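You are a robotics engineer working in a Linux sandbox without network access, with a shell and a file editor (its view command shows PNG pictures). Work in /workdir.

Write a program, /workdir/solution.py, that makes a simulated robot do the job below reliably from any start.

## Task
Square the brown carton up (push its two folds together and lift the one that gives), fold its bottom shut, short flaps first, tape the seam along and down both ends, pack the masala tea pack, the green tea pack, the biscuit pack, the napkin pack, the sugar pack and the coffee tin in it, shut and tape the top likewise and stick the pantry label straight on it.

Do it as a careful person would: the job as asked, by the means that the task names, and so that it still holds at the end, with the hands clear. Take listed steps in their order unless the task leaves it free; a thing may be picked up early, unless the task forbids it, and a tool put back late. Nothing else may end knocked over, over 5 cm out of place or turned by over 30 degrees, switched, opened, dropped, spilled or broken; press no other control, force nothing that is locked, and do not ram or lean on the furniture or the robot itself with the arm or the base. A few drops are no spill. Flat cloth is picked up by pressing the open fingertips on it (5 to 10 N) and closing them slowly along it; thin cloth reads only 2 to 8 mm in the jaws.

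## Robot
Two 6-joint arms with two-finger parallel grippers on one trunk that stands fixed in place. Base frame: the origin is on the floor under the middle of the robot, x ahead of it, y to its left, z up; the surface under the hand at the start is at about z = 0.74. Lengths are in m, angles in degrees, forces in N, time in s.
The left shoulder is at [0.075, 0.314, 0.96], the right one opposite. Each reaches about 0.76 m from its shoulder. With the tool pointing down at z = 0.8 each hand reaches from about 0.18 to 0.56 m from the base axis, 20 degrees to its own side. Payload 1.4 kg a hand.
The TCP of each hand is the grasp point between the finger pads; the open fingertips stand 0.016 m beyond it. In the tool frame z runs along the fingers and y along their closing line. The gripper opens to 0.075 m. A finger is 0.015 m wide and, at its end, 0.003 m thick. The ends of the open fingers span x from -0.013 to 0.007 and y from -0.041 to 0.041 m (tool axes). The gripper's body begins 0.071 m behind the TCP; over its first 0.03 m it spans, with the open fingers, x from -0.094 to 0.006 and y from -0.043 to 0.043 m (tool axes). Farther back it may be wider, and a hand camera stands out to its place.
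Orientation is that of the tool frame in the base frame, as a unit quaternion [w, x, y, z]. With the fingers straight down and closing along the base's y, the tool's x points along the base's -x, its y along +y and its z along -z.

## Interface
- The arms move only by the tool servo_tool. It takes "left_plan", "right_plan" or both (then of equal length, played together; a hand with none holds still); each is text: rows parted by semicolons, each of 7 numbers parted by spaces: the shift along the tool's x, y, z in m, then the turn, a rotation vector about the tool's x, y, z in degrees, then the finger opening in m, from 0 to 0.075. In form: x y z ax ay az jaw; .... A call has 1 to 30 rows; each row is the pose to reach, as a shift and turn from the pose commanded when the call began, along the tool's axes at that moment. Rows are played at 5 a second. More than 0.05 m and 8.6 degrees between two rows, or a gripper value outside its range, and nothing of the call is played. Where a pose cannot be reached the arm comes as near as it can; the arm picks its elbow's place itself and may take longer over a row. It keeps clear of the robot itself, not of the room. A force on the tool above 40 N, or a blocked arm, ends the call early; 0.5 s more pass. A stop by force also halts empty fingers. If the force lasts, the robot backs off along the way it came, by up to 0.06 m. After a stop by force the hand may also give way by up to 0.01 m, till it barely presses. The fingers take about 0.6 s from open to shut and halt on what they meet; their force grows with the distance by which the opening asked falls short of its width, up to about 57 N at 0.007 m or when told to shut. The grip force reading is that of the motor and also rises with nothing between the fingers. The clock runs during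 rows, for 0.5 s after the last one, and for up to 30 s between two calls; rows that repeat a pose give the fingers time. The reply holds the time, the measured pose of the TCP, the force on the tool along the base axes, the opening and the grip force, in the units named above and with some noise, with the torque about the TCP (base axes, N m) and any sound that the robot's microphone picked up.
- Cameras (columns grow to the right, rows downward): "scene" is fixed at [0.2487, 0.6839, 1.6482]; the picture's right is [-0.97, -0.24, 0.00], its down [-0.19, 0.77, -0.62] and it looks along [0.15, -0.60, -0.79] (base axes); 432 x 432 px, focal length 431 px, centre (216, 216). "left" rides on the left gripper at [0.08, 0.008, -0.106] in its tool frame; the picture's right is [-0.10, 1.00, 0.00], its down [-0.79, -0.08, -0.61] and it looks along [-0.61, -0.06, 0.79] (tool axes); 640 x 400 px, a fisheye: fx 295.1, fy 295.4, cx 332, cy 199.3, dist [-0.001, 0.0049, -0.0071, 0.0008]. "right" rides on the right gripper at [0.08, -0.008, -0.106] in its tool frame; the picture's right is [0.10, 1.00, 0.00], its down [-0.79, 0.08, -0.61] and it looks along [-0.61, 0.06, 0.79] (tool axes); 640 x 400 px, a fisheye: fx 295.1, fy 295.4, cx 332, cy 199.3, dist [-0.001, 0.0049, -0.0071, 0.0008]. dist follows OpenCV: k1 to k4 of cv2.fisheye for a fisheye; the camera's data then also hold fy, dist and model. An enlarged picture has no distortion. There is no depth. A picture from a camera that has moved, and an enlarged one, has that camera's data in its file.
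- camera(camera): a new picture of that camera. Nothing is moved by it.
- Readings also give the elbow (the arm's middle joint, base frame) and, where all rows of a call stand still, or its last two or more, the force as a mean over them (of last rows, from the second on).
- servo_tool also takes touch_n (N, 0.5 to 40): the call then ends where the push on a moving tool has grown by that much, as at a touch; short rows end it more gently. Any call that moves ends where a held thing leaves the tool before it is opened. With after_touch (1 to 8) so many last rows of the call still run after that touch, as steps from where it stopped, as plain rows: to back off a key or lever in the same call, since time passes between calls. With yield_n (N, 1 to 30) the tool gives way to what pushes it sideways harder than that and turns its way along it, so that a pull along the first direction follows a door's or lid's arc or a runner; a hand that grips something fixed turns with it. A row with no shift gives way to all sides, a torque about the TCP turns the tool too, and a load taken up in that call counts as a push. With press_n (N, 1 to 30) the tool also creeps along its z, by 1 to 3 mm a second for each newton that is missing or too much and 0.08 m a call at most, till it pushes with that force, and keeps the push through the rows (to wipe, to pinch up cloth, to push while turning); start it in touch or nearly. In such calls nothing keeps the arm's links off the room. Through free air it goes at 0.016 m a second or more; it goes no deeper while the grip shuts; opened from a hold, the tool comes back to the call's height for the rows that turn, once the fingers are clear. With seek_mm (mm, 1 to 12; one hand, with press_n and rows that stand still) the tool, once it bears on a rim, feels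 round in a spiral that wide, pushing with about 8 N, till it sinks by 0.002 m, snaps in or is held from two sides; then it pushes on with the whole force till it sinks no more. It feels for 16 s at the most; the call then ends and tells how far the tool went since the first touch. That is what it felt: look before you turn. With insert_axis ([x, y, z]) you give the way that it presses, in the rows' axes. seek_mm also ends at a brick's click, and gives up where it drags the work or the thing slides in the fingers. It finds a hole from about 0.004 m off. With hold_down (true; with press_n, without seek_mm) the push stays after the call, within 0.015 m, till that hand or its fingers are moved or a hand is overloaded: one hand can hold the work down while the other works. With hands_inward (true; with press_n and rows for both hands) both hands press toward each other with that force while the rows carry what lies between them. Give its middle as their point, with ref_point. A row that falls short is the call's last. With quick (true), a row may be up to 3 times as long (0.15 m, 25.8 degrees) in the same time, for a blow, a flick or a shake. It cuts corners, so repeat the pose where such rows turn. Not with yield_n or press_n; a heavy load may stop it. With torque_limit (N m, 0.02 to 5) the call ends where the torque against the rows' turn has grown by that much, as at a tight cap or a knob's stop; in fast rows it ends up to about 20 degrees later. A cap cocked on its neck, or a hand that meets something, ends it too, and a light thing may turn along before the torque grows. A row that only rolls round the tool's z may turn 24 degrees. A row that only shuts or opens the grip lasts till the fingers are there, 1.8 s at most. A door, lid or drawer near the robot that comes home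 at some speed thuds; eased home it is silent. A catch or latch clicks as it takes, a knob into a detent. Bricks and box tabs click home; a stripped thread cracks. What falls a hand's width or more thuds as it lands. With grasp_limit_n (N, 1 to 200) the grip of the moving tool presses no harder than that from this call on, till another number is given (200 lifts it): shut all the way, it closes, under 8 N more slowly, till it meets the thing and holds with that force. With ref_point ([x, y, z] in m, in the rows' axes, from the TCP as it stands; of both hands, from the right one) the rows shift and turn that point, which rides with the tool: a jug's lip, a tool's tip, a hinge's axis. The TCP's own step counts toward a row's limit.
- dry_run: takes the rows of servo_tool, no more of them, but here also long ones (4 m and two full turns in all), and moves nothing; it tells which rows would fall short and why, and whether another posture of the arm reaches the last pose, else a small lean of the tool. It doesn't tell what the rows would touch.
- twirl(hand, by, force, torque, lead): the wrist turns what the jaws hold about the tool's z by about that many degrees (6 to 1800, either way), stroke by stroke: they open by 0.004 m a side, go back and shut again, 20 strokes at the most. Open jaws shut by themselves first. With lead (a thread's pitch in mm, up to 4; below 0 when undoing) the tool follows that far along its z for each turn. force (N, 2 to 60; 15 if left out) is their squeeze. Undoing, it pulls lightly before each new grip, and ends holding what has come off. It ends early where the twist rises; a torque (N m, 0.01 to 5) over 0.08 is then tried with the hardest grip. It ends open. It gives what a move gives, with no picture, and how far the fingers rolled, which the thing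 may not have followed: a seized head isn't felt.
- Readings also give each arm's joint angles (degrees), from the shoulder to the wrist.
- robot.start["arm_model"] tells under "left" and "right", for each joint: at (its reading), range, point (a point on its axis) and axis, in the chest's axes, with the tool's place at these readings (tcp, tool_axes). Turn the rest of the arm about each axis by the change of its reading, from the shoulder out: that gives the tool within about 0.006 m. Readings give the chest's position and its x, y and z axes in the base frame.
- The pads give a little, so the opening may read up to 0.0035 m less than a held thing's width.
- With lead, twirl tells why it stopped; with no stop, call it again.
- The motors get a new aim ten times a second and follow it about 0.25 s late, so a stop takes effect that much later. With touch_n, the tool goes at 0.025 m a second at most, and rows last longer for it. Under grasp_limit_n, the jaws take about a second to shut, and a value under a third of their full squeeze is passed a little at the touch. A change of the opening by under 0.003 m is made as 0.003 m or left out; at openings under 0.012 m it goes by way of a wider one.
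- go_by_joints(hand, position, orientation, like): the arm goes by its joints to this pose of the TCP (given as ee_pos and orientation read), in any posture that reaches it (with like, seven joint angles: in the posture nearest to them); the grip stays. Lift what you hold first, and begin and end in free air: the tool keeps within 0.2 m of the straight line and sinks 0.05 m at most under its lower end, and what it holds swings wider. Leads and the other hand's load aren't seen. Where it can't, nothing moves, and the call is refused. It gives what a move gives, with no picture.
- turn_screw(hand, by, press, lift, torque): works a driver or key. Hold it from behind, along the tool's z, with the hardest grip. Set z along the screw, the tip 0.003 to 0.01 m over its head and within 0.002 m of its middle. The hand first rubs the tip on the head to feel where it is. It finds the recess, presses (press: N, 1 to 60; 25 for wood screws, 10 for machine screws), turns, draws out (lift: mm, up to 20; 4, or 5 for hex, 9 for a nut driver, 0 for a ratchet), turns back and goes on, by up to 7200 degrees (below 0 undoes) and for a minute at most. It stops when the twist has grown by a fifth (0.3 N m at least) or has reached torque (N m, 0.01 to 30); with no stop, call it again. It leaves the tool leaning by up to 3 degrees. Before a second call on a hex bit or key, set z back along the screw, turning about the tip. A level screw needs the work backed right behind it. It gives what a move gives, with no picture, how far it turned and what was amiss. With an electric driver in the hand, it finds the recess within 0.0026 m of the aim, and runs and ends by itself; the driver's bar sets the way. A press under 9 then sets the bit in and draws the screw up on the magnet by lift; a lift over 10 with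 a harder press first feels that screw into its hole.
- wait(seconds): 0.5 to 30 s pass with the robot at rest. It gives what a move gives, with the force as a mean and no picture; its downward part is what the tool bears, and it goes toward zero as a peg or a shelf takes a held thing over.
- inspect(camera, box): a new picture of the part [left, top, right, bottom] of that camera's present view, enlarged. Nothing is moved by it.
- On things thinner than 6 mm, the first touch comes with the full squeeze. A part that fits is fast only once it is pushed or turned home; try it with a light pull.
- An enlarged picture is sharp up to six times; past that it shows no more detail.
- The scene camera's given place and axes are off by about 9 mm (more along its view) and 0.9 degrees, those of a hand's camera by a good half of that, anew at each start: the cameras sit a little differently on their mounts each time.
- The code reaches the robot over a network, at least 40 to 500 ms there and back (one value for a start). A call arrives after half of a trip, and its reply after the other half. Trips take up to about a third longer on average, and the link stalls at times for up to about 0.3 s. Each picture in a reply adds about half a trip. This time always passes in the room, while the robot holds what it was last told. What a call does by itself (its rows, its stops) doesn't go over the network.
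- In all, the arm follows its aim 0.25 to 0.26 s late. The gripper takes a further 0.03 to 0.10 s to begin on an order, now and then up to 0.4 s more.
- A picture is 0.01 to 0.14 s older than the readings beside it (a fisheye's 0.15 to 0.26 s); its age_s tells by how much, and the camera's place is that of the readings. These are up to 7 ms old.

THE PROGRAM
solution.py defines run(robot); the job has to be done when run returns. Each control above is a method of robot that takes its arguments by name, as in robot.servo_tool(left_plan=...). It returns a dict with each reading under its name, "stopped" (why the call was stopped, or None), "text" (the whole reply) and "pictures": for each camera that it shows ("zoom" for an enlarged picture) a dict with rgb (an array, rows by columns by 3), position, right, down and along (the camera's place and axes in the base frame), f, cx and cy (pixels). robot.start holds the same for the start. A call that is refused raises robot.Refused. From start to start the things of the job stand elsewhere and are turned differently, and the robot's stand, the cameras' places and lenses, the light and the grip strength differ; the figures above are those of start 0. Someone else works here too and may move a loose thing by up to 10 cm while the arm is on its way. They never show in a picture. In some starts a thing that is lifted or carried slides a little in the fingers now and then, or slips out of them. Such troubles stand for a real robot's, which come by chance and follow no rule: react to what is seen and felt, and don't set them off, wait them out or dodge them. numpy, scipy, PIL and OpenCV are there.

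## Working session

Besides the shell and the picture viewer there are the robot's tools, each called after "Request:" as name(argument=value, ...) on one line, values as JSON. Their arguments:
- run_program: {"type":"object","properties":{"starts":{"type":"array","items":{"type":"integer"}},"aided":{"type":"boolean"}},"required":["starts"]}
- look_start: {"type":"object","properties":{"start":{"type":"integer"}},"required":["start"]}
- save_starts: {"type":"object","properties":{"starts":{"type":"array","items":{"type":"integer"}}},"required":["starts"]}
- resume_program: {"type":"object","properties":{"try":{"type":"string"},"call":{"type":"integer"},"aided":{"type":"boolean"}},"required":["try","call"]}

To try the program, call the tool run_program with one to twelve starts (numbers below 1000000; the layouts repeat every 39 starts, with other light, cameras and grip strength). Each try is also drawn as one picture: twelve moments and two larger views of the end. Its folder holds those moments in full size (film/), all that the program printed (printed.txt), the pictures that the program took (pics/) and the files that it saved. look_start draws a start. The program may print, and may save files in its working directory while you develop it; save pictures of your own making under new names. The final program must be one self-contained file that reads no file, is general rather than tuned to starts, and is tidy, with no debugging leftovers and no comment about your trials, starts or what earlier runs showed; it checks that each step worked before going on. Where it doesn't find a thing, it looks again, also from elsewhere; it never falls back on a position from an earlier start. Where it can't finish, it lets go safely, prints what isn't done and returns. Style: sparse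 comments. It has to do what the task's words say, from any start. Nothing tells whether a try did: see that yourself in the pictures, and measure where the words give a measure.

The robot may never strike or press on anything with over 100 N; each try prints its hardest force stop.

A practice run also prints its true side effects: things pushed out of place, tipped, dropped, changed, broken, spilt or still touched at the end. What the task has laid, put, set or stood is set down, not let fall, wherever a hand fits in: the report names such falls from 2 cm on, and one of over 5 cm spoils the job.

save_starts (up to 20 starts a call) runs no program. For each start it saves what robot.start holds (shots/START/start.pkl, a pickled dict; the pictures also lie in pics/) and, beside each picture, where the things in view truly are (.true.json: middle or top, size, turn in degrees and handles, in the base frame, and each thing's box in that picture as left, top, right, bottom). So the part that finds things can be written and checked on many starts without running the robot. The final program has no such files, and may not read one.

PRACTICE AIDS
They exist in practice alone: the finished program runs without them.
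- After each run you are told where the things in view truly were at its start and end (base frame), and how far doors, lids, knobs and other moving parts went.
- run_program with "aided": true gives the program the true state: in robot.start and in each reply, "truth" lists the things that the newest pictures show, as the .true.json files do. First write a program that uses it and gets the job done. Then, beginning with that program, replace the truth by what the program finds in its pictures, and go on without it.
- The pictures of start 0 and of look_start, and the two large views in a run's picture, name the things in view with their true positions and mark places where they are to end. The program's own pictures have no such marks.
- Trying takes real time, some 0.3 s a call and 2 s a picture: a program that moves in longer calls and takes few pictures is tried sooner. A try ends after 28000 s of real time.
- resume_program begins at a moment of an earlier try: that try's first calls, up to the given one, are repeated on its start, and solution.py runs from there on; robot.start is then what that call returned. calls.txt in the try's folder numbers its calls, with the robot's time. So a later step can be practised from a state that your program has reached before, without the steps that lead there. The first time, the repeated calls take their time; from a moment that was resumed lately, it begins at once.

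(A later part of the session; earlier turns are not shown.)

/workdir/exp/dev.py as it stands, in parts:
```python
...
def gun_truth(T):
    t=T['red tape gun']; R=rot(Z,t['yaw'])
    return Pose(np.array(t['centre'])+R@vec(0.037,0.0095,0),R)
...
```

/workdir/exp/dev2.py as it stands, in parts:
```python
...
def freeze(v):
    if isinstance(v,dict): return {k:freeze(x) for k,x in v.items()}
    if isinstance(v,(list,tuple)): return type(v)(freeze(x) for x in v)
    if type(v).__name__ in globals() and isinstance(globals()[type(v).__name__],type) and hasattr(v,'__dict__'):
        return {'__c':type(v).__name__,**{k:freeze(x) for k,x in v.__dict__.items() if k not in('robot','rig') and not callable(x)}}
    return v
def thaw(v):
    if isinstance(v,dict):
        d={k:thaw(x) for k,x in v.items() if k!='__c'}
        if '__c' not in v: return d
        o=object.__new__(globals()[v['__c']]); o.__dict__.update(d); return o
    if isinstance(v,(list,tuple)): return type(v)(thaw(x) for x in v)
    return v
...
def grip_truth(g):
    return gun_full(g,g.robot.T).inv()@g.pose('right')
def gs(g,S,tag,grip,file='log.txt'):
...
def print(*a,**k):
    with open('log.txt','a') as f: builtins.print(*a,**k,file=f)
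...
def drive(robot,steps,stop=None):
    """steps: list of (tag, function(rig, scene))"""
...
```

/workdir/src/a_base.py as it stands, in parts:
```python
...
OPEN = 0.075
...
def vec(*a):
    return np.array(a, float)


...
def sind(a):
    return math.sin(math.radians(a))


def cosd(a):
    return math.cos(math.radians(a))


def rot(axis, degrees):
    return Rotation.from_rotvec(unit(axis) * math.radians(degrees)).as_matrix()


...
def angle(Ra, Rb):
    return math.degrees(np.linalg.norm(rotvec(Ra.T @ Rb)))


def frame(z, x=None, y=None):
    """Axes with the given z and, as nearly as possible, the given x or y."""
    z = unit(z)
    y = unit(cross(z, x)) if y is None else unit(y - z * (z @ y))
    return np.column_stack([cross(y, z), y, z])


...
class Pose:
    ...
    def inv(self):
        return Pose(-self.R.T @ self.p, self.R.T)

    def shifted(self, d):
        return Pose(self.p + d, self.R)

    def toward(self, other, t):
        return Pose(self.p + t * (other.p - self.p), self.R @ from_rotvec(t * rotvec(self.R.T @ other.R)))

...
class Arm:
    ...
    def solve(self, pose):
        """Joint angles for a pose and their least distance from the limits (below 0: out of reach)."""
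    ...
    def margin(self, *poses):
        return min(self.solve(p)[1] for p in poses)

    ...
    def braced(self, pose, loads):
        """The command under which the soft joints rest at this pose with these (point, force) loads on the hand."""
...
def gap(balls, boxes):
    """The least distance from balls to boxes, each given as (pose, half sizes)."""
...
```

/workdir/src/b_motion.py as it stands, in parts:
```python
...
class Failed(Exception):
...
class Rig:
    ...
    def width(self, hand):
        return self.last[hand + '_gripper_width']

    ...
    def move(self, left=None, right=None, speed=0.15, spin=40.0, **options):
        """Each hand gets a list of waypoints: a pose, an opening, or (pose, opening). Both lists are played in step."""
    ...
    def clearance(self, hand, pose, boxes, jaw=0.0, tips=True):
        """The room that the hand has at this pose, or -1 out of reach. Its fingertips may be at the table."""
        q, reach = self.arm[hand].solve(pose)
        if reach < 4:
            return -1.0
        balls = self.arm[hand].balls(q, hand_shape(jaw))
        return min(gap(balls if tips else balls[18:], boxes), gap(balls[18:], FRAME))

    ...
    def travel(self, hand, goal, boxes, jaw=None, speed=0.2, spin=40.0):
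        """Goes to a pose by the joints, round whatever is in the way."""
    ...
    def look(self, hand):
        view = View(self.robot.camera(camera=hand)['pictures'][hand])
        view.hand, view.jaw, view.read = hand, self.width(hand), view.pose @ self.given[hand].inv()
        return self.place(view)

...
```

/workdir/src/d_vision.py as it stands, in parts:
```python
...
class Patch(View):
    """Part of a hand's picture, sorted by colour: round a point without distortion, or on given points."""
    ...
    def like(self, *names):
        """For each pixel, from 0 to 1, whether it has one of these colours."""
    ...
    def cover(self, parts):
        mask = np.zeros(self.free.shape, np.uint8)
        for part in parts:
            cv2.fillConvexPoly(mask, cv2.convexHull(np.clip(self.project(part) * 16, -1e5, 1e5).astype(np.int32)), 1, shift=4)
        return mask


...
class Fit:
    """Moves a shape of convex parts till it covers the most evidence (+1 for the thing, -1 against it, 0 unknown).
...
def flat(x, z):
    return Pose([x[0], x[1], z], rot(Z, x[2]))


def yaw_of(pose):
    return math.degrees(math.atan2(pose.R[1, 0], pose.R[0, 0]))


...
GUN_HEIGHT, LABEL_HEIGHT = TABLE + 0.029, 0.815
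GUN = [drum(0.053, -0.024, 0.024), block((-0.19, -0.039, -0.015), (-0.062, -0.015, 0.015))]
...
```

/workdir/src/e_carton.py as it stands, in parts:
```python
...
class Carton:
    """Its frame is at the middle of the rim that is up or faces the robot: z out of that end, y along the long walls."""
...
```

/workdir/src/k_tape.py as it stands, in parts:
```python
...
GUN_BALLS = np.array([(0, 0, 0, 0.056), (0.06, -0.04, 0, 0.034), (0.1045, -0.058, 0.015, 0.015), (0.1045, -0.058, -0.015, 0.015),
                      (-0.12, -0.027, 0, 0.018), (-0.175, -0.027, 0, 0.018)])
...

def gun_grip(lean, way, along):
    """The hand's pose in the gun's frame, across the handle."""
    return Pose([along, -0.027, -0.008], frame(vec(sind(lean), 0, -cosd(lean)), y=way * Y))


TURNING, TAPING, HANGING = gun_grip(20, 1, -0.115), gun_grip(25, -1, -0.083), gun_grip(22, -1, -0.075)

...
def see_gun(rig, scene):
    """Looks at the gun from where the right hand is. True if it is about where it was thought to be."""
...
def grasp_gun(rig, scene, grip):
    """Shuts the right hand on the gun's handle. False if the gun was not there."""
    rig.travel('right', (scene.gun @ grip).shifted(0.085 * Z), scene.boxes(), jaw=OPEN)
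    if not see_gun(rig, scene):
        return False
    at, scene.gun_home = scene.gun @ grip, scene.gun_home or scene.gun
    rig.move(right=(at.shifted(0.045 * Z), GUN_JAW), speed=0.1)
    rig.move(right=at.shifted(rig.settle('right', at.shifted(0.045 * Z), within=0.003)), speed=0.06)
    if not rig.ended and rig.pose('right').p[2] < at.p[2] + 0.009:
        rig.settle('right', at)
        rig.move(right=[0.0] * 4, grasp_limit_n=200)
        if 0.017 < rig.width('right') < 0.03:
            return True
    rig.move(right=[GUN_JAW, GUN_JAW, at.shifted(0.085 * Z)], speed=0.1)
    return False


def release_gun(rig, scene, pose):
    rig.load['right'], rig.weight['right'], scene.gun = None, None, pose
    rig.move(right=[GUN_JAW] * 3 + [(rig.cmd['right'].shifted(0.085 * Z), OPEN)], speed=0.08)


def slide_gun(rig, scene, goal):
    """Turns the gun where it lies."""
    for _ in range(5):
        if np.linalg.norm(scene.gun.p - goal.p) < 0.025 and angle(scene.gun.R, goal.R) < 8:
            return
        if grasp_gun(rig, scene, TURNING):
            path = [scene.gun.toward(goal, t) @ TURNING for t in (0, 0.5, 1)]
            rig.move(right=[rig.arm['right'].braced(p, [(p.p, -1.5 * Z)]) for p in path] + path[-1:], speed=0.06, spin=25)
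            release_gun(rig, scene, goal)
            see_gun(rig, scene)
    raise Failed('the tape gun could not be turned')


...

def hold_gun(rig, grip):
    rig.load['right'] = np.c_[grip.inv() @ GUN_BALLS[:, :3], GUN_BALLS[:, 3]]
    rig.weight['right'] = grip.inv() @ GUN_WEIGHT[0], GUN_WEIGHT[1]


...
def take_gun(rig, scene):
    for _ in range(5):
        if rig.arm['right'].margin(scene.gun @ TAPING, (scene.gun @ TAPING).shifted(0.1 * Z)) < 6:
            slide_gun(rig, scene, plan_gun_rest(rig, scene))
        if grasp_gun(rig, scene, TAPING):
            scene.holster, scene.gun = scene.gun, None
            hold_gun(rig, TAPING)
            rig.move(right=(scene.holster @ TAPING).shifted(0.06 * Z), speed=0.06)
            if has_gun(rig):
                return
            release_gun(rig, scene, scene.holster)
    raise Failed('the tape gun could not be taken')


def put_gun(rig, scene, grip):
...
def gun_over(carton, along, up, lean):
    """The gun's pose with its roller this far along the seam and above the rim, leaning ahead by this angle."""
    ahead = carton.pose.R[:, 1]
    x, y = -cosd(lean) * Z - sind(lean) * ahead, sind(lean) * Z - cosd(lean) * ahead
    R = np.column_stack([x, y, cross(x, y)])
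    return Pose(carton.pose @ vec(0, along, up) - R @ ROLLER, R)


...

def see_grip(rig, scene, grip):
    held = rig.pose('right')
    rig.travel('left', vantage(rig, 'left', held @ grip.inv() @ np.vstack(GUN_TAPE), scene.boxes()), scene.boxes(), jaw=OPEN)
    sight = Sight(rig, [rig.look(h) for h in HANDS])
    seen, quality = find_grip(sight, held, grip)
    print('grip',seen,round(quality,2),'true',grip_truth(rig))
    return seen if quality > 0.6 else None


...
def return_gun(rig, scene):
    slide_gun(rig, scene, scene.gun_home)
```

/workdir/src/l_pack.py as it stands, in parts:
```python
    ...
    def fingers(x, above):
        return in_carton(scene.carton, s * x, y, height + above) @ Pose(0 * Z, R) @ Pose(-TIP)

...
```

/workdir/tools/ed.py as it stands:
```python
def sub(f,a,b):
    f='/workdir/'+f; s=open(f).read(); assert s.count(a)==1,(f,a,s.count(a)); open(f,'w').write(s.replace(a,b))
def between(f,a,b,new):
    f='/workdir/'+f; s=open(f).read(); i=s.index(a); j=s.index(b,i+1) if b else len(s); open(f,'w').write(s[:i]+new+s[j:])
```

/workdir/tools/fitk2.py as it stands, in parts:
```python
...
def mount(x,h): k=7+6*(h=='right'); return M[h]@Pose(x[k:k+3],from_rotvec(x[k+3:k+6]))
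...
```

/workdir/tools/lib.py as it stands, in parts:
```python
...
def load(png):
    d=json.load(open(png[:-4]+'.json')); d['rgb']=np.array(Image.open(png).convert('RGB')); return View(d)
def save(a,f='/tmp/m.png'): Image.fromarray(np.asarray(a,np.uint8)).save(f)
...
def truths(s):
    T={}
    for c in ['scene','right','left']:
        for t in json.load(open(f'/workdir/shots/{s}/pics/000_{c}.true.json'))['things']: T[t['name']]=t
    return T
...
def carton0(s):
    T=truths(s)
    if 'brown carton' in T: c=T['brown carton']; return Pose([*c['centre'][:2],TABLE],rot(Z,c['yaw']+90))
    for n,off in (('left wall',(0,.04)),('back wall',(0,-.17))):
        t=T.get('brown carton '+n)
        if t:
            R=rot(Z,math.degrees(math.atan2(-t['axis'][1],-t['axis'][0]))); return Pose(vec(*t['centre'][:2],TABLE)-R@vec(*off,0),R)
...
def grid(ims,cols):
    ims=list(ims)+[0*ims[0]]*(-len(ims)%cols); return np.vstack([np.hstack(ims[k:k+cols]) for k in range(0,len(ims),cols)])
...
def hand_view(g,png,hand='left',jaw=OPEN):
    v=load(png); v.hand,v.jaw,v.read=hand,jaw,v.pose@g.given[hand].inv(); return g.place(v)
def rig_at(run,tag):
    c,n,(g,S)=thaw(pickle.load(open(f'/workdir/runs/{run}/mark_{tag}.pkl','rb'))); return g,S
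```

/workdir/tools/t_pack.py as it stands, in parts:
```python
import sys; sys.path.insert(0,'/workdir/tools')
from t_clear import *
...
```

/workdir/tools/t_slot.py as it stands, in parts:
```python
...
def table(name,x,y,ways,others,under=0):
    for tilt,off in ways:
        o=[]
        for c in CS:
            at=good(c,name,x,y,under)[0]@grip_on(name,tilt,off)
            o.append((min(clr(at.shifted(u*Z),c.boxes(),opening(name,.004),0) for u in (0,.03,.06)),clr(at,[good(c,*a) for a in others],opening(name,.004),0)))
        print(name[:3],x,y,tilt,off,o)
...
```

```bash
cd /workdir && cat > /tmp/e.py <<'EOF'
import sys; sys.path.insert(0,'/workdir/tools')
from ed import *
sub('src/k_tape.py',"TURNING, TAPING, HANGING = gun_grip(20, 1, -0.115), gun_grip(25, -1, -0.083), gun_grip(22, -1, -0.075)",
"""TAPING, HANGING = gun_grip(25, -1, -0.083), gun_grip(22, -1, -0.075)
TURNING = [gun_grip(20, 1, -0.115), gun_grip(20, 1, -0.145), gun_grip(30, 1, -0.145), gun_grip(40, 1, -0.145), gun_grip(42, 1, -0.165)]


def gun_reach(rig, grip, *poses):
    return rig.arm['right'].margin(*[(pose @ grip).shifted(up * Z) for pose in poses for up in (0, 0.09)])""")
sub('src/k_tape.py',"""    if not see_gun(rig, scene):
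        return False
""","""    if not see_gun(rig, scene) or gun_reach(rig, grip, scene.gun) < 2.5:
        return False
""")
between('src/k_tape.py',"def slide_gun(","def hold_gun(",'''def slide_gun(rig, scene, goal, askew=8):
    """Draws and turns the gun on the table."""
    for _ in range(6):
        if np.linalg.norm(scene.gun.p - goal.p) < 0.02 and angle(scene.gun.R, goal.R) < askew:
            return
        grip = max(TURNING, key=lambda grip: min(gun_reach(rig, grip, scene.gun, goal), 8))
        if grasp_gun(rig, scene, grip):
            path = [scene.gun.toward(goal, t) @ grip for t in np.linspace(0, 1, 5)]
            rig.move(right=[rig.arm['right'].braced(p, [(p.p, -1.5 * Z)]) for p in path] + path[-1:], speed=0.06, spin=25)
            release_gun(rig, scene, goal)
            see_gun(rig, scene)
    raise Failed('the tape gun could not be turned')


def plan_gun_rest(rig, scene):
    """The nearest pose in which the gun can be taken for taping."""
    options, boxes = [], scene.boxes('gun')
    for turn, dx, dy in itertools.product(range(0, 71, 5), np.arange(-0.21, 0.04, 0.03), np.arange(-0.03, 0.16, 0.03)):
        pose = Pose(scene.gun.p + (dx, dy, 0), rot(Z, turn) @ scene.gun.R)
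        reach = gun_reach(rig, TAPING, pose)
        if reach > 0 and pose.p[1] < max(scene.gun.p[1] + 0.01, -0.38):
            reach = min(reach, max(gun_reach(rig, grip, scene.gun, pose) for grip in TURNING) + 5)
            swept = [np.c_[scene.gun.toward(pose, t) @ GUN_BALLS[:, :3], GUN_BALLS[:, 3]] for t in (0.5, 1)]
            room = min(gap(swept[0], boxes) + 0.015, gap(swept[1], boxes), rig.clearance('right', pose @ TAPING, boxes, OPEN))
            options.append((min(reach, 15) + 2 * min(reach, 11) + 1000 * min(room, 0.025) - turn / 10 - 100 * math.hypot(dx, dy), pose))
    if not options:
        raise Failed('the tape gun is out of reach')
    return max(options, key=lambda o: o[0])[1]


''')
sub('src/k_tape.py',"if rig.arm['right'].margin(scene.gun @ TAPING, (scene.gun @ TAPING).shifted(0.1 * Z)) < 6:","if gun_reach(rig, TAPING, scene.gun) < 6:")
sub('src/k_tape.py',"slide_gun(rig, scene, scene.gun_home)","slide_gun(rig, scene, scene.gun_home, 12)")
EOF
python3 /tmp/e.py && cat > /tmp/t.py <<'EOF'
import sys,time; sys.path.insert(0,'/workdir/tools')
from lib import *
G=pickle.load(open('/workdir/tools/guns.pkl','rb')); print(type(G),len(G), list(G.items())[:2] if isinstance(G,dict) else G[:2])
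g,S=rig_at('104_start60','flaps'); print(S.gun,S.label)
t=time.time(); P=plan_gun_rest(g,S); print(P,yaw_of(P),time.time()-t,[round(gun_reach(g,k,S.gun,P)) for k in TURNING],gun_reach(g,TAPING,P))
S.fixed=S.fixed[:1]; S.label=None; S.goods={}
for y in (-.35,-.45,-.55,-.62,-.68):
  for x in (.32,.42,.52,.62,.70):
    o=[]
    for yaw in (-8,12,32):
        S.gun=flat((x,y,yaw),GUN_HEIGHT)
        if gun_reach(g,TAPING,S.gun)>=6: o.append('ok'); continue
        try:
            P=plan_gun_rest(g,S); r=[min(gun_reach(g,k,S.gun,P),8) for k in TURNING]; k=int(np.argmax(r))
            o.append(f"{np.round((P.p-S.gun.p)[:2]*100).astype(int).tolist()}+{yaw_of(P)-yaw:.0f} g{k}:{r[k]:.0f} T{gun_reach(g,TAPING,P):.0f}")
        except Failed as e: o.append('FAIL')
    print(x,y,' | '.join(o))
EOF
python3 /tmp/t.py
```

```text
<class 'dict'> 21 [(26, {'name': 'red tape gun', 'centre': [0.51, -0.56, 0.769], 'size': [0.307, 0.125, 0.058], 'yaw': 0.0, 'tilt': 0, 'foot_top_z': [0.74, 0.798], 'handles': [[0.417, -0.578, 0.769]], 'box': [-1, 207, 38, 273]}), (30, {'name': 'red tape gun', 'centre': [0.582, -0.474, 0.769], 'size': [0.307, 0.125, 0.058], 'yaw': 13.0, 'tilt': 0, 'foot_top_z': [0.74, 0.798], 'handles': [[0.495, -0.512, 0.769]]})]
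[0.618, -0.6023, 0.769] x[1.0, 0.08, 0.0] z[0.0, 0.0, 1.0] [0.7027, -0.398, 0.815] x[0.96, 0.29, 0.0] z[0.0, 0.0, 1.0]
[0.558, -0.5723, 0.769] x[0.87, 0.49, 0.0] z[0.0, 0.0, 1.0] 29.53201642424814 0.43389153480529785 [-14, -6, 6, 15, 17] 13.37680635427888
0.32 -0.35 [0, 0]+55 g0:3 T37 | [0, 0]+35 g0:8 T37 | ok
0.42 -0.35 [0, 0]+50 g0:8 T19 | [0, 0]+30 g0:8 T19 | ok
0.52 -0.35 [0, 0]+60 g0:8 T20 | [0, 0]+40 g0:8 T20 | [0, 0]+20 g0:8 T20
0.62 -0.35 [0, 0]+60 g2:8 T13 | [0, 0]+40 g2:8 T13 | [0, 0]+20 g2:8 T13
0.7 -0.35 [-9, -3]+60 g2:8 T16 | [-9, -3]+40 g2:8 T16 | [-9, -3]+20 g2:8 T16
0.32 -0.45 [0, 0]+20 g0:8 T19 | ok | ok
0.42 -0.45 [0, 0]+35 g0:8 T16 | [0, 0]+15 g0:8 T16 | ok
0.52 -0.45 [0, 0]+45 g0:8 T15 | [0, 0]+25 g0:8 T15 | ok
0.62 -0.45 [-3, 0]+50 g1:8 T15 | [-3, 0]+30 g1:8 T15 | [-3, 0]+10 g1:8 T15
0.7 -0.45 [-9, 0]+50 g3:8 T13 | [-9, 0]+30 g3:8 T13 | [-9, 0]+10 g4:8 T13
0.32 -0.55 [0, 0]+10 g0:8 T15 | ok | ok
0.42 -0.55 [0, 0]+30 g0:8 T20 | ok | ok
0.52 -0.55 [0, 0]+40 g0:8 T19 | [0, 0]+20 g0:8 T19 | ok
0.62 -0.55 [-6, 0]+40 g2:8 T15 | [-6, 0]+20 g2:8 T15 | [-3, 3]+-0 g4:-14 T10
0.7 -0.55 [-15, 0]+40 g2:8 T16 | [-15, 0]+20 g3:8 T16 | [-9, 3]+-0 g4:-75 T8
0.32 -0.62 [0, 0]+10 g0:8 T18 | ok | ok
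0.42 -0.62 [0, 0]+25 g0:8 T19 | ok | ok
0.52 -0.62 [0, 0]+30 g2:8 T13 | [0, 0]+10 g2:8 T13 | [0, 3]+-0 g3:-25 T11
0.62 -0.62 [-9, 3]+35 g1:8 T16 | [-9, 3]+15 g3:8 T16 | [-6, 6]+-0 g4:-86 T12
0.7 -0.62 [-15, 6]+40 g3:8 T17 | [-12, 3]+10 g4:-15 T5 | [-9, 12]+-0 g4:-147 T7
0.32 -0.68 ok | ok | [0, 3]+-0 g0:5 T12
0.42 -0.68 [0, 0]+20 g0:8 T17 | ok | [0, 3]+-0 g0:-30 T1
0.52 -0.68 [-6, 0]+25 g2:8 T18 | [-6, 0]+5 g3:8 T18 | [-6, 6]+-0 g2:-91 T14
0.62 -0.68 [-9, 9]+35 g2:8 T16 | [-9, 0]+0 g4:-18 T5 | [-9, 9]+-0 g3:-156 T5
0.7 -0.68 [-15, 9]+35 g4:8 T14 | [-15, 3]+5 g4:-72 T3 | [-12, 15]+-0 g4:-217 T12
```

```bash
cd /workdir && cat > /tmp/t.py <<'EOF'
import sys,time; sys.path.insert(0,'/workdir/tools')
from lib import *
G=pickle.load(open('/workdir/tools/guns.pkl','rb'))
for s in range(39):
    T=truths(s); c=carton0(s); t=G.get(s) or T.get('red tape gun'); l=T.get('pantry label')
    P=t and gun_truth({'red tape gun':t})
    print(s,'sheet',np.round(c.p[:2],2),round(yaw_of(c)),'gun',t and (np.round(P.p[:2],2).tolist(),t['yaw'],np.round((c.inv()@P.p)[:2],2).tolist(),round(t['yaw']-yaw_of(c))),'label',l and (l['centre'][:2],l['yaw']+90))
EOF
python3 /tmp/t.py
```

```text
0 sheet [ 0.36 -0.03] 15 gun ([0.47, -0.39], 25.0, [0.01, -0.37], 10) label ([0.68, -0.28], -6.0)
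1 sheet [ 0.47 -0.02] -1 gun ([0.52, -0.4], 5.0, [0.06, -0.38], 6) label ([0.819, -0.235], -6.0)
2 sheet [ 0.33 -0.12] 0 gun ([0.39, -0.53], 10.0, [0.05, -0.41], 10) label ([0.583, -0.345], 0.0)
3 sheet [ 0.33 -0.02] -3 gun None label ([0.687, -0.228], 35.0)
4 sheet [ 0.42 -0.1 ] 20 gun ([0.58, -0.53], 5.0, [0.01, -0.46], -15) label ([0.799, -0.334], -8.0)
5 sheet [ 0.37 -0.04] 8 gun ([0.51, -0.46], 11.0, [0.08, -0.43], 3) label ([0.618, -0.247], 26.0)
6 sheet [0.44 0.  ] 0 gun ([0.47, -0.35], 30.0, [0.03, -0.35], 30) label ([0.681, -0.267], -11.0)
7 sheet [ 0.38 -0.1 ] 17 gun ([0.56, -0.43], 15.0, [0.08, -0.37], -2) label ([0.776, -0.249], -31.0)
8 sheet [ 0.42 -0.11] 8 gun ([0.62, -0.45], -1.0, [0.15, -0.36], -9) label ([0.758, -0.265], 14.0)
9 sheet [ 0.27 -0.06] 4 gun ([0.46, -0.5], 26.0, [0.16, -0.45], 22) label ([0.534, -0.308], 5.0)
10 sheet [0.43 0.03] 6 gun ([0.59, -0.41], 8.0, [0.11, -0.45], 2) label ([0.713, -0.186], -8.0)
11 sheet [ 0.44 -0.06] -8 gun ([0.53, -0.46], -6.0, [0.15, -0.38], 2) label ([0.701, -0.228], 3.0)
12 sheet [ 0.44 -0.03] 0 gun ([0.48, -0.42], 7.0, [0.03, -0.39], 7) label ([0.647, -0.272], 7.0)
13 sheet [ 0.46 -0.08] 6 gun ([0.54, -0.44], 28.0, [0.05, -0.36], 22) label ([0.773, -0.291], 3.0)
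14 sheet [ 0.43 -0.15] 0 gun None label ([0.653, -0.341], 14.0)
15 sheet [0.36 0.03] 9 gun None label ([0.633, -0.195], 0.0)
16 sheet [ 0.44 -0.1 ] 22 gun ([0.51, -0.52], 11.0, [-0.09, -0.41], -11) label ([0.71, -0.305], -3.0)
17 sheet [ 0.48 -0.12] 0 gun ([0.54, -0.53], 10.0, [0.05, -0.41], 10) label ([0.733, -0.345], 0.0)
18 sheet [ 0.34 -0.06] 9 gun ([0.39, -0.43], 4.0, [-0.01, -0.37], -5) label ([0.567, -0.218], -28.0)
19 sheet [ 0.37 -0.12] 2 gun None label ([0.709, -0.295], -22.0)
20 sheet [ 0.52 -0.09] -4 gun None label ([0.77, -0.244], -3.0)
21 sheet [ 0.46 -0.21] -2 gun ([0.61, -0.61], 7.0, [0.17, -0.4], 9) label ([0.701, -0.411], 17.0)
22 sheet [0.41 0.06] -28 gun ([0.46, -0.39], -4.0, [0.25, -0.38], 24) label ([0.66, -0.217], -5.0)
23 sheet [ 0.48 -0.02] 0 gun None label ([0.733, -0.245], 0.0)
24 sheet [ 0.34 -0.02] 18 gun None label ([0.663, -0.252], 6.0)
25 sheet [ 0.43 -0.05] -2 gun ([0.57, -0.52], 19.0, [0.15, -0.46], 21) label ([0.766, -0.301], -3.0)
26 sheet [ 0.42 -0.09] -1 gun ([0.55, -0.55], 0.0, [0.13, -0.46], 1) label ([0.734, -0.294], -23.0)
27 sheet [ 0.48 -0.15] -4 gun None label ([0.739, -0.308], -2.0)
28 sheet [ 0.46 -0.08] -9 gun None label ([0.677, -0.263], -34.0)
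29 sheet [ 0.35 -0.1 ] 7 gun None label ([0.633, -0.345], 0.0)
30 sheet [ 0.44 -0.06] -1 gun ([0.62, -0.46], 13.0, [0.18, -0.39], 14) label ([0.725, -0.297], -4.0)
31 sheet [ 0.39 -0.09] 13 gun None label ([0.811, -0.294], -7.0)
32 sheet [ 0.43 -0.13] 21 gun None label ([0.693, -0.435], -23.0)
33 sheet [ 0.36 -0.  ] -6 gun None label ([0.633, -0.245], 0.0)
34 sheet [ 0.49 -0.15] 13 gun None label ([0.752, -0.338], -26.0)
35 sheet [ 0.35 -0.12] 10 gun None label ([0.722, -0.321], -29.0)
36 sheet [ 0.48 -0.02] 0 gun None label ([0.733, -0.245], 0.0)
37 sheet [ 0.34 -0.04] 13 gun None label ([0.76, -0.376], 10.0)
38 sheet [ 0.41 -0.08] -5 gun None label ([0.672, -0.323], 21.0)
```

```bash
cd /workdir && cat > /tmp/t.py <<'EOF'
import sys,time; sys.path.insert(0,'/workdir/tools')
from lib import *
g,S=rig_at('104_start60','flaps')
for x,y,yaw in ((.62,-.55,32),(.52,-.62,32),(.62,-.62,32),(.62,-.62,20),(.7,-.55,20),(.52,-.68,25),(.42,-.68,32),(.62,-.68,12)):
    P=flat((x,y,yaw),GUN_HEIGHT); o=[]
    for lean,way,along in ((20,1,-.145),(40,1,-.165),(25,-1,-.115),(25,-1,-.165)):
        r=[]
        for side in (0,15,25):
            G=gun_grip(lean,way,along); G=Pose(G.p,rot(X,-side)@G.R); r.append(round(gun_reach(g,G,P)))
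        o.append(r)
    print(x,y,yaw,o,g.arm['right'].solve(P@gun_grip(40,1,-.165))[0].round())
EOF
python3 /tmp/t.py
```

```text
0.62 -0.55 32 [[-48, 23, 48], [-16, 43, 42], [-18, 14, 14], [-12, 19, 20]] [-47.  80.  27.  64.  51. -76.]
0.52 -0.62 32 [[-31, 36, 36], [-28, 26, 26], [-20, 28, 28], [-27, 34, 34]] [-60.  80.  27.  75.  50. -92.]
0.62 -0.62 32 [[-110, -30, 18], [-87, -13, 32], [-86, -19, 19], [-84, -17, 24]] [-52.  81.  27.  67.  50. -82.]
0.62 -0.62 20 [[-60, 9, 49], [-10, 52, 51], [-19, 5, 6], [-5, 11, 11]] [-51.  78.  31.  55.  53. -66.]
0.7 -0.55 20 [[-79, -15, 22], [-6, 49, 60], [-22, -5, -4], [-2, -1, 0]] [-40.  77.  35.  45.  56. -53.]
0.52 -0.68 25 [[-63, 13, 39], [-52, 19, 31], [-47, 17, 24], [-50, 14, 29]] [-63.  81.  27.  71.  50. -88.]
0.42 -0.68 32 [[-34, 22, 22], [-60, 7, 8], [-42, 19, 42], [-62, -1, 37]] [ -72.   81.   27.   84.   51. -108.]
0.62 -0.68 12 [[-84, -16, 24], [-22, 38, 56], [-35, 0, 2], [-15, 5, 6]] [-54.  81.  27.  54.  54. -60.]
```

```bash
cd /workdir && cat > /tmp/e.py <<'EOF'
import sys; sys.path.insert(0,'/workdir/tools')
from ed import *
between('src/k_tape.py',"def gun_grip(","def gun_reach(",'''def gun_grip(lean, way, along, aside=0):
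    """The hand's pose in the gun's frame, across the handle."""
    return Pose([along, -0.027, 0.0004 * aside - 0.008], rot(X, -aside) @ frame(vec(sind(lean), 0, -cosd(lean)), y=way * Y))


TAPING, HANGING = gun_grip(25, -1, -0.083), gun_grip(22, -1, -0.075)
TURNING = [gun_grip(20, 1, -0.115)] + [gun_grip(lean, 1, -0.145, aside) for aside in (0, 12, 24) for lean in (20, 30, 40)]


''')
sub('src/k_tape.py',"if 0.017 < rig.width('right') < 0.03:","if 0.017 < rig.width('right') < 0.034:")
sub('src/k_tape.py',"""        if reach > 0 and pose.p[1] <""","""        if reach > 6 and pose.p[1] <""")
sub('src/k_tape.py',"max(gun_reach(rig, grip, scene.gun, pose) for grip in TURNING) + 5)","max(gun_reach(rig, grip, pose) for grip in grips) + 5)")
sub('src/k_tape.py',"""    options, boxes = [], scene.boxes('gun')
    for turn, dx""","""    options, boxes = [], scene.boxes('gun')
    grips = [grip for grip in TURNING if gun_reach(rig, grip, scene.gun) > 5] or TURNING
    for turn, dx""")
EOF
python3 /tmp/e.py && cat > /tmp/t.py <<'EOF'
import sys,time; sys.path.insert(0,'/workdir/tools')
from lib import *
g,S=rig_at('104_start60','flaps')
t=time.time(); P=plan_gun_rest(g,S); print(P,yaw_of(P),time.time()-t,[round(gun_reach(g,k,S.gun,P)) for k in TURNING],gun_reach(g,TAPING,P))
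S.fixed=S.fixed[:1]; S.label=None; S.goods={}
for y in (-.35,-.55,-.62,-.68):
  for x in (.32,.42,.52,.62,.70):
    o=[]
    for yaw in (-15,12,35):
        S.gun=flat((x,y,yaw),GUN_HEIGHT)
        if gun_reach(g,TAPING,S.gun)>=6: o.append('ok'); continue
        try:
            P=plan_gun_rest(g,S); r=[min(gun_reach(g,k,S.gun,P),8) for k in TURNING]; k=int(np.argmax(r))
            o.append(f"{np.round((P.p-S.gun.p)[:2]*100).astype(int).tolist()}+{yaw_of(P)-yaw:.0f} g{k}:{r[k]:.0f} T{gun_reach(g,TAPING,P):.0f}")
        except Failed as e: o.append('FAIL')
    print(x,y,' | '.join(o))
EOF
python3 /tmp/t.py
cat > exp/gs.py <<'EOF'
def collect(g,S):
    data=[]
    S.carton=None if S.carton is None else S.carton
    for k,(lean,along) in enumerate(((25,-.083),(25,-.105),(15,-.125),(10,-.15),(3,-.168))):
        G=gun_grip(lean,-1,along)
        if k==0: slide_gun(g,S,plan_gun_rest(g,S))
        if gun_reach(g,G,S.gun)<4:
            slide_gun(g,S,Pose(S.gun.p+(-.05,.05,0),S.gun.R))
        if not (grasp_gun(g,S,G) or grasp_gun(g,S,G)): print('no grasp',k); continue
        S.holster,S.gun=S.gun,None; hold_gun(g,G)
        g.move(right=(S.holster@G).shifted(.06*Z),speed=.06)
        def shot(tag):
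            v=g.look('right'); gs(g,S,tag,G); data.append((tag,G,v,g.pose('right'),grip_truth(g) if 'red tape gun' in g.robot.now else None))
        shot('low')
        C=Carton(Pose([.37,-.03,.927]))
        for tag,w in (('shown',(-.23,.03,-25)),('wall',(-.19,-.139,-32))):
            P=gun_over(C,*w)@HANGING
            if tag=='wall': P=P.shifted((along+.083)*-1*Z)
            g.travel('right',P,S.boxes(),speed=.08,spin=20); shot(tag)
        put_gun(g,S,G)
        pickle.dump(freeze((data,g.grey)),open('grips.pkl','wb'))
    return_gun(g,S)
def run(robot):
    drive(robot,[('room',None),('gg',collect)])
EOF
./mk.sh exp/gs.py; cat mk.sh; grep room runs/104_start60/marks.txt
```

```text
[0.558, -0.5723, 0.769] x[0.87, 0.49, 0.0] z[0.0, 0.0, 1.0] 29.53201642424814 0.3342106342315674 [-14, -6, 6, 15, 38, 42, 41, 45, 43, 40] 13.37680635427888
0.32 -0.35 [0, 0]+60 g7:3 T35 | [0, 0]+35 g0:8 T37 | ok
0.42 -0.35 [0, 0]+55 g0:8 T17 | [0, 0]+30 g0:8 T19 | ok
0.52 -0.35 [0, 0]+65 g0:8 T18 | [0, 0]+40 g0:8 T20 | [0, 0]+15 g0:8 T18
0.62 -0.35 [-3, 0]+70 g0:8 T18 | [0, 0]+40 g2:8 T13 | [-3, 0]+20 g0:8 T18
0.7 -0.35 [-9, 0]+70 g2:8 T17 | [-9, -3]+40 g2:8 T16 | [-9, 0]+20 g2:8 T17
0.32 -0.55 [0, 0]+20 g0:8 T18 | ok | ok
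0.42 -0.55 [0, 0]+35 g0:8 T18 | ok | ok
0.52 -0.55 [0, 0]+45 g0:8 T17 | [0, 0]+20 g0:8 T19 | ok
0.62 -0.55 [-6, 3]+50 g1:8 T16 | [-6, 0]+20 g2:8 T15 | [-6, 3]+-0 g5:8 T16
0.7 -0.55 [-12, 3]+50 g2:8 T14 | [-15, 0]+20 g3:8 T16 | [-12, 3]+-0 g9:7 T14
0.32 -0.62 [0, 0]+15 g0:8 T15 | ok | ok
0.42 -0.62 [0, 0]+30 g0:8 T17 | ok | ok
0.52 -0.62 [0, 0]+40 g3:8 T14 | [0, 0]+10 g2:8 T13 | [-3, 3]+-0 g4:8 T15
0.62 -0.62 [-6, 6]+45 g2:8 T14 | [-9, 3]+15 g3:8 T16 | [-6, 9]+-0 g9:8 T17
0.7 -0.62 [-15, 6]+45 g2:8 T15 | [-15, 6]+20 g6:8 T17 | [-15, 9]+-0 g9:-51 T18
0.32 -0.68 [0, 0]+15 g0:8 T17 | ok | [0, 6]+-0 g4:7 T16
0.42 -0.68 [0, 0]+30 g0:8 T20 | ok | [-3, 6]+-0 g4:8 T15
0.52 -0.68 [-3, 3]+35 g2:8 T16 | [-6, 0]+5 g3:8 T18 | [-3, 9]+-0 g7:8 T15
0.62 -0.68 [-12, 3]+35 g2:8 T15 | [-9, 9]+15 g6:8 T16 | [-9, 12]+-0 g8:-48 T19
0.7 -0.68 [-15, 12]+45 g3:8 T15 | [-15, 9]+15 g9:2 T14 | [-15, 15]+-0 g9:-109 T18
#!/bin/bash
# mk.sh exp/X.py [stop tag]
cd /workdir; cat src/*.py exp/dev.py exp/dev2.py "$1" > solution.py; [ -n "$2" ] && echo "STOP='$2'" >> solution.py; python3 -m py_compile solution.py
room 249 474.7 0.3205 0.4596 1.0174 0.3069 -0.462 1.0064
```

Request:
resume_program(try="104_start60", call=249, aided=true)

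```text
start 60: the program ran to its end; ended at 691 s after 116 calls; force stops 0; side effects: none; picture: runs/105_start60/film.png
truly, at the start (base frame, m): brown carton middle [0.457, -0.212, 0.742], turned -92.0 degrees; masala tea pack middle [0.457, 0.15, 0.76], turned 36.0 degrees; brown carton inside top [0.413, -0.211, 0.828], turned -92.0 degrees; green tea pack middle [0.484, 0.031, 0.76], turned 11.0 degrees; biscuit pack middle [0.349, 0.233, 0.755], turned 85.0 degrees; napkin pack middle [0.491, 0.259, 0.753], turned 49.0 degrees; sugar pack middle [0.696, -0.09, 0.757], turned -169.0 degrees; coffee tin middle [0.589, 0.049, 0.76], turned -126.0 degrees; pantry label middle [0.701, -0.411, 0.815], turned -73.0 degrees; brown carton front bottom flap middle [0.363, -0.209, 0.742], turned to 0.0 degrees (shut 90.0, open 0.0); brown carton left bottom flap middle [0.369, -0.169, 0.749], turned to 0.0 degrees (shut 90.0, open 0.0); brown carton back bottom flap middle [0.358, -0.379, 0.752], turned to 0.0 degrees (shut 90.0, open 0.0); brown carton left wall middle [0.459, -0.172, 0.749], turned to 2.0 degrees (shut 90.0, open 0.0); brown carton right bottom flap middle [0.36, -0.419, 0.745], turned to -0.0 degrees (shut 90.0, open 0.0); brown carton back wall middle [0.451, -0.382, 0.752], turned to 178.0 degrees (shut 90.0, open 0.0); brown carton right wall middle [0.45, -0.422, 0.745], turned to 2.0 degrees (shut 90.0, open 0.0)
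truly, at the end (base frame, m): brown carton middle [0.387, -0.076, 0.742], turned -92.0 degrees; masala tea pack middle [0.599, 0.224, 0.76], turned -1.0 degrees; brown carton inside top [0.342, -0.074, 0.828], turned -92.0 degrees; green tea pack middle [0.646, 0.146, 0.76], turned -3.0 degrees; biscuit pack middle [0.349, 0.233, 0.755], turned 85.0 degrees; napkin pack middle [0.491, 0.259, 0.753], turned 49.0 degrees; sugar pack middle [0.605, 0.304, 0.757], turned -1.0 degrees; coffee tin middle [0.424, 0.197, 0.76], turned -69.0 degrees; pantry label middle [0.701, -0.411, 0.815], turned -73.0 degrees; red tape gun middle [0.564, -0.628, 0.769], turned 7.0 degrees; fuse carrier middle [0.393, 0.65, 0.765], turned 180.0 degrees; parts board middle [0.393, 0.65, 0.757], turned -90.0 degrees; label feeder middle [0.726, -0.404, 0.777], turned -73.0 degrees; brown carton right top flap middle [0.471, -0.288, 0.745], turned to -0.0 degrees (shut 90.0, open 0.0); brown carton right wall middle [0.381, -0.286, 0.745], turned to 2.0 degrees (shut 90.0, open 0.0); cover plate middle [0.553, 0.645, 0.753], turned -90.0 degrees
truly, parts that move: brown carton front bottom flap turns from 90 (shut) to 0 (open) degrees: 0 at the start, 0 to 0.1 on the way, 0 at the end; brown carton left bottom flap turns from 90 (shut) to 0 (open) degrees: 0 at the start, 0 to 0.3 on the way, 0.3 at the end; brown carton back bottom flap turns from 90 (shut) to 0 (open) degrees: 0 at the start, 0 to 0 on the way, 0 at the end; brown carton left wall turns from 90 (shut) to 0 (open) degrees: 2 at the start, 2 to 2 on the way, 2 at the end; brown carton right bottom flap turns from 90 (shut) to 0 (open) degrees: -0 at the start, -0 to -0 on the way, 0 at the end; brown carton back wall turns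 from 90 (shut) to 0 (open) degrees: 178 at the start, 178 to 178 on the way, 178 at the end; brown carton right wall turns from 90 (shut) to 0 (open) degrees: 2 at the start, 2 to 2 on the way, 2 at the end; brown carton right top flap turns from 90 (shut) to 0 (open) degrees: -0 at the start, -0 to -0 on the way, -0 at the end
ok gg
```

```bash
cd /workdir && cut -c1-150 runs/105_start60/log.txt; cat > /tmp/t.py <<'EOF'
import sys,time; sys.path.insert(0,'/workdir/tools')
from lib import *
data,grey=thaw(pickle.load(open('/workdir/runs/105_start60/grips.pkl','rb')))
ims=[]
for tag,G,v,held,T in data:
    im=v.rgb.copy(); im[~v.free]=im[~v.free]//2+(0,0,60); ims.append(cv2.resize(im,(320,200)))
save(grid([ims[i] for i in sorted(range(len(ims)),key=lambda i:i%3)],len(ims)//3))
EOF
python3 /tmp/t.py
```

```text
resume (np.float64(0.00019999999999997797), '104_start60', 'room')
t483 c255 grasp_gun True w 0.0218 gun [0.613, -0.603, 0.769] 7 err [0, 11] 0.7 
t502 c267 grasp_gun True w 0.0218 gun [0.566, -0.57, 0.769] 27 err [7, 14] 1.4 
  low a21 tcp[-72, -20, -10] F [-7, 8, -4]  
  shown a22 tcp[-81, -36, -11] F [2, -3, -2]  
  wall a22 tcp[-79, -35, -12] F [0, -1, -6]  
  down a21 tcp[-73, -21, -9] F [-6, 6, 1]  
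STOP c280 ['collect', 'put_gun', 'release_gun'] right hand out of reach, : row 1 (row 1: the arm can't take that pose from this posture; short by 0.0 
t542 c287 grasp_gun True w 0.0218 gun [0.554, -0.566, 0.769] 31 err [6, 13] 1.3 
  low a30 tcp[-93, -23, -2] F [-1, 2, -5]  
  shown a31 tcp[-101, -36, -7] F [1, -2, -2]  
  wall a31 tcp[-100, -34, -7] F [-2, 1, -1]  
  down a32 tcp[-97, -22, -5] F [-2, 0, 1]  
t584 c309 grasp_gun True w 0.0218 gun [0.555, -0.561, 0.769] 32 err [10, 18] 2.2 
  low a17 tcp[-106, -22, -8] F [3, -3, -4]  
  shown a18 tcp[-116, -36, -12] F [0, 0, -5]  
  wall a18 tcp[-116, -33, -12] F [0, 1, -1]  
  down a18 tcp[-107, -22, -9] F [0, -2, 0]  
t617 c324 grasp_gun False w 0.075 gun [0.551, -0.567, 0.769] 33 err [7, 13] 1.3 
t618 c326 grasp_gun False w 0.075 gun [0.55, -0.567, 0.769] 33 err [6, 13] 1.3 
no grasp 3
t629 c332 grasp_gun True w 0.0218 gun [0.553, -0.565, 0.769] 33 err [11, 10] 0.2 
t645 c341 grasp_gun True w 0.0218 gun [0.515, -0.529, 0.769] 33 err [11, 10] 0.8 
  low a15 tcp[-152, -24, -5] F [-1, 1, -4]  
  shown a40 tcp[-162, -36, -8] F [1, -2, -2]  
  wall a41 tcp[-161, -36, -9] F [0, -2, -3]  
  down a10 tcp[-154, -24, -10] F [1, 1, 1]  
t685 c361 grasp_gun True w 0.0218 gun [0.529, -0.527, 0.769] 34 err [7, 14] 2.0 
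[gg call 365 t=691 real 170]
```

View /tmp/m.png

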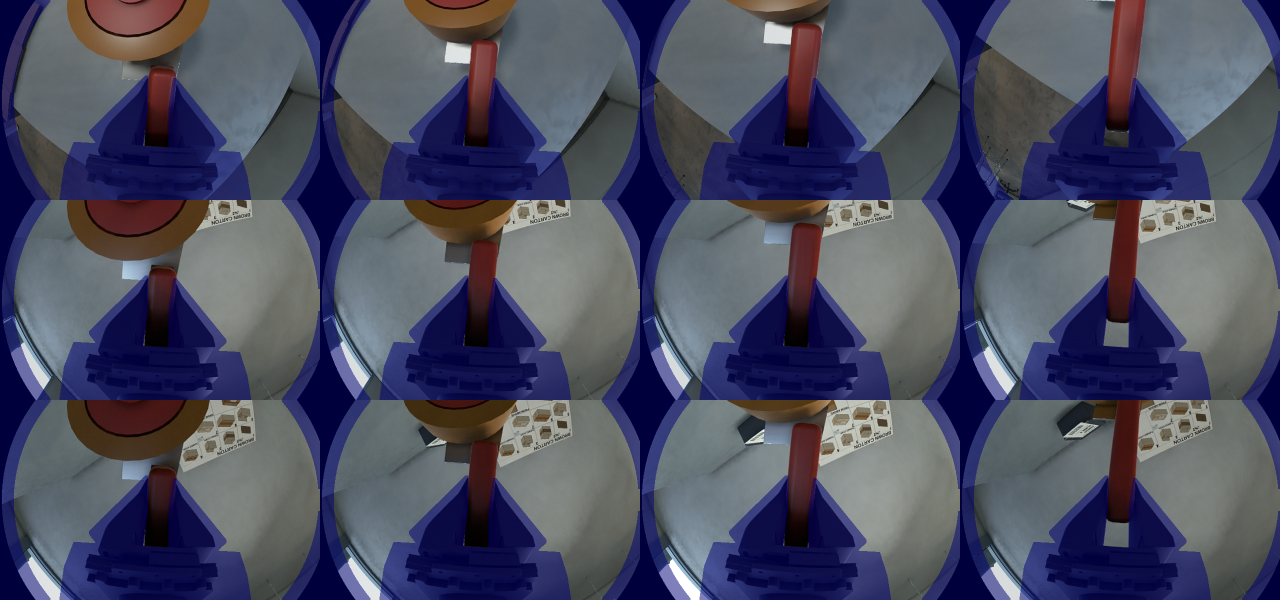

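```bash
cd /workdir && cat > /tmp/e.py <<'EOF'
import sys; sys.path.insert(0,'/workdir/tools')
from ed import *
sub('src/k_tape.py',"min(reach, 15) + 2 * min(reach, 11)","min(reach, 20) + 2 * min(reach, 11)")
sub('src/k_tape.py',"def see_grip(",'''def find_slide(view, grey, held, grip):
    """The grip once more, from the right hand's own picture, as the gun may have slid and turned in the fingers."""
    def moved(x):
        return Pose(grip.p + (x[0], 0, x[1]), rot(Y, -x[2]) @ grip.R)

    starts = [(along - grip.p[0], 0, turn) for along in np.arange(-0.18, -0.065, 0.01) for turn in range(-30, 31, 10)] + [(0, 0, 0)]
    fit = Fit([Patch(view, grey, held @ (0.03 * X), 0.1, 200)], lambda p: 2 * p.like('red', 'orange') - 1 + p.dark,
              lambda x: [held @ moved(x).inv() @ part for part in GUN], starts, (0.005, 0.003, 4),
              lambda x: 0.003 * ((x[1] / 0.006) ** 2 + (x[2] / 10) ** 2))
    return moved(fit.x), fit.quality


def see_grip(''')
EOF
python3 /tmp/e.py; cat > /tmp/t.py <<'EOF'
import sys,time; sys.path.insert(0,'/workdir/tools')
from lib import *
data,grey=thaw(pickle.load(open('/workdir/runs/105_start60/grips.pkl','rb')))
def d(P): return f"a{math.degrees(math.atan2(P.R[0,2],-P.R[2,2])):.0f} {np.round(1000*P.p).astype(int).tolist()}"
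ims=[]
for tag,G,v,held,T in data:
    t=time.time(); P,q=find_slide(v,grey['right'],held,HANGING); print(tag,d(P),round(q,2),'true',d(T),round(time.time()-t,1))
    p=Patch(v,grey['right'],held@(0.03*X),.1,200); e=(2*p.like('red','orange')-1+p.dark)*p.free
    im=np.repeat((e*100+128).clip(0,255).astype(np.uint8)[...,None],3,2); c=p.cover([held@P.inv()@x for x in GUN])
    im[cv2.Canny(c*255,50,100)>0]=(255,0,0); ims.append(im)
save(grid([ims[i] for i in sorted(range(len(ims)),key=lambda i:i%3)],len(ims)//3))
EOF
python3 /tmp/t.py
```

```text
low a19 [-88, -27, -6] 0.79 true a21 [-72, -20, -10] 0.1
shown a21 [-83, -27, -5] 0.77 true a22 [-81, -36, -11] 0.1
wall a19 [-85, -27, -4] 0.79 true a22 [-79, -35, -12] 0.1
low a30 [-105, -27, -4] 0.83 true a30 [-93, -23, -2] 0.1
shown a24 [-110, -27, -2] 0.79 true a31 [-101, -36, -7] 0.1
wall a24 [-133, -27, -3] 0.72 true a31 [-100, -34, -7] 0.0
low a34 [-134, -27, -4] 0.85 true a17 [-106, -22, -8] 0.1
shown a18 [-121, -27, 0] 0.61 true a18 [-116, -36, -12] 0.0
wall a24 [-124, -27, -3] 0.52 true a18 [-116, -33, -12] 0.1
low a31 [-163, -27, -3] 0.85 true a15 [-152, -24, -5] 0.1
shown a40 [-167, -27, -1] 0.81 true a40 [-162, -36, -8] 0.1
wall a45 [-166, -27, -1] 0.86 true a41 [-161, -36, -9] 0.0
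```

View /tmp/m.png

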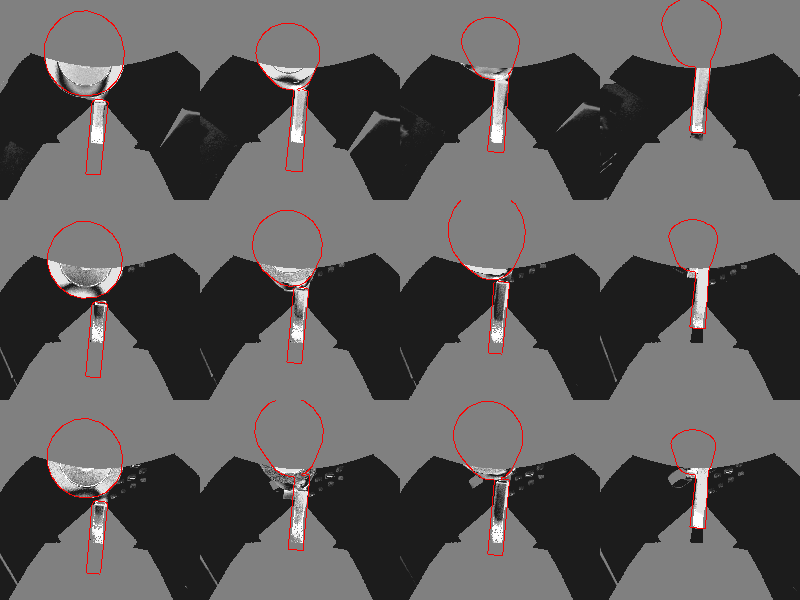

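```bash
cd /workdir && cat > /tmp/e.py <<'EOF'
import sys; sys.path.insert(0,'/workdir/tools')
from ed import *
sub('src/k_tape.py',"""    fit = Fit([Patch(view, grey, held @ (0.03 * X), 0.1, 200)], lambda p: 2 * p.like('red', 'orange') - 1 + p.dark,
""","""    fit = Fit([Patch(view, grey, held @ (0.03 * X), 0.1, 200)], lambda p: np.clip((p.tint[..., 0] - 0.17) / 0.1, -1, 1 - p.like('card')),
""")
EOF
python3 /tmp/e.py; python3 /tmp/t.py; cat > /tmp/t2.py <<'EOF'
import sys,time,re; sys.path.insert(0,'/workdir/tools')
from lib import *
def d(P): return f"a{math.degrees(math.atan2(P.R[0,2],-P.R[2,2])):.0f} {np.round(1000*P.p[::2]).astype(int).tolist()}"
for s in (40,41,45,47,50,55,56):
    g,S=rig_at(f'104_start{s}','flaps'); o=[]
    for f in sorted(glob.glob(f'/workdir/runs/104_start{s}/pics/*_right.json')):
        j=json.load(open(f))
        if abs(j['along'][2])<.35 and j['along'][0]>.8 and -.4<j['position'][1]<-.2 and j['position'][0]<.3:
            v=hand_view(g,f[:-5]+'.png','right',.0218); held=v.pose@g.mount['right'].inv()
            P,q=find_slide(v,g.grey['right'],held,HANGING); o.append(f'{d(P)} {q:.2f}')
    print(s,' | '.join(o)); print('    ',[np.round(1000*np.array(eval(re.findall(r'\[.*?\]',l)[0]))[::2]).astype(int).tolist() for l in open(f'/workdir/runs/104_start{s}/log.txt') if l.startswith('grip')])
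EOF
python3 /tmp/t2.py
```

```text
low a18 [-85, -27, -5] 0.95 true a21 [-72, -20, -10] 0.1
shown a22 [-84, -27, -9] 0.94 true a22 [-81, -36, -11] 0.1
wall a23 [-83, -27, -10] 0.92 true a22 [-79, -35, -12] 0.0
low a31 [-105, -27, -6] 0.92 true a30 [-93, -23, -2] 0.1
shown a30 [-106, -27, -6] 0.89 true a31 [-101, -36, -7] 0.0
wall a29 [-106, -27, -7] 0.88 true a31 [-100, -34, -7] 0.1
low a25 [-124, -27, -3] 0.88 true a17 [-106, -22, -8] 0.0
shown a20 [-121, -27, -6] 0.89 true a18 [-116, -36, -12] 0.0
wall a22 [-122, -27, -3] 0.87 true a18 [-116, -33, -12] 0.0
low a26 [-164, -27, -6] 0.9 true a15 [-152, -24, -5] 0.0
shown a45 [-166, -27, -2] 0.82 true a40 [-162, -36, -8] 0.0
wall a45 [-166, -27, -1] 0.82 true a41 [-161, -36, -9] 0.1
40 a26 [-214, -8] 0.05
     [[-70, -8], [-70, -8]]
41 a22 [-86, -5] 0.94 | a19 [-87, -7] 0.95 | a18 [-83, -7] 0.94
     [[-86, -15], [-82, -15], [-82, -13], [-86, -10]]
45 a17 [-85, -3] 0.94 | a21 [-86, -9] 0.91
     [[-84, -12], [-83, -12], [-86, -8]]
47 a22 [-82, -6] 0.93 | a18 [-85, -5] 0.93 | a21 [-83, -8] 0.93
     [[-86, -10], [-81, -8], [-82, -10], [-81, -8]]
50 a21 [-81, -7] 0.92 | a18 [-85, -3] 0.92 | a21 [-81, -7] 0.94
     [[-85, -13], [-80, -12], [-84, -10], [-81, -11]]
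55 a20 [-74, -5] 0.93 | a21 [-78, -9] 0.93 | a21 [-75, -7] 0.93
     [[-84, -16], [-81, -14], [-75, -9], [-75, -12]]
56 a23 [-221, -8] 0.00 | a28 [-190, -7] -0.06 | a28 [-192, -6] -0.06 | a28 [-200, -6] 0.00 | a29 [-209, -7] 0.23 | a29 [-204, -7] -0.02 | a28 [-201, -7] 0.00 | a29 [-203, -7] -0.01 | a28 [-193, -6] 0.03 | a28 [-195, -7] 0.01 | a28 [-195, -7] 0.02 | a28 [-195, -7] 0.01 | a28 [-193, -6] 0.01
     [[-77, -14], [-78, -15]]
```

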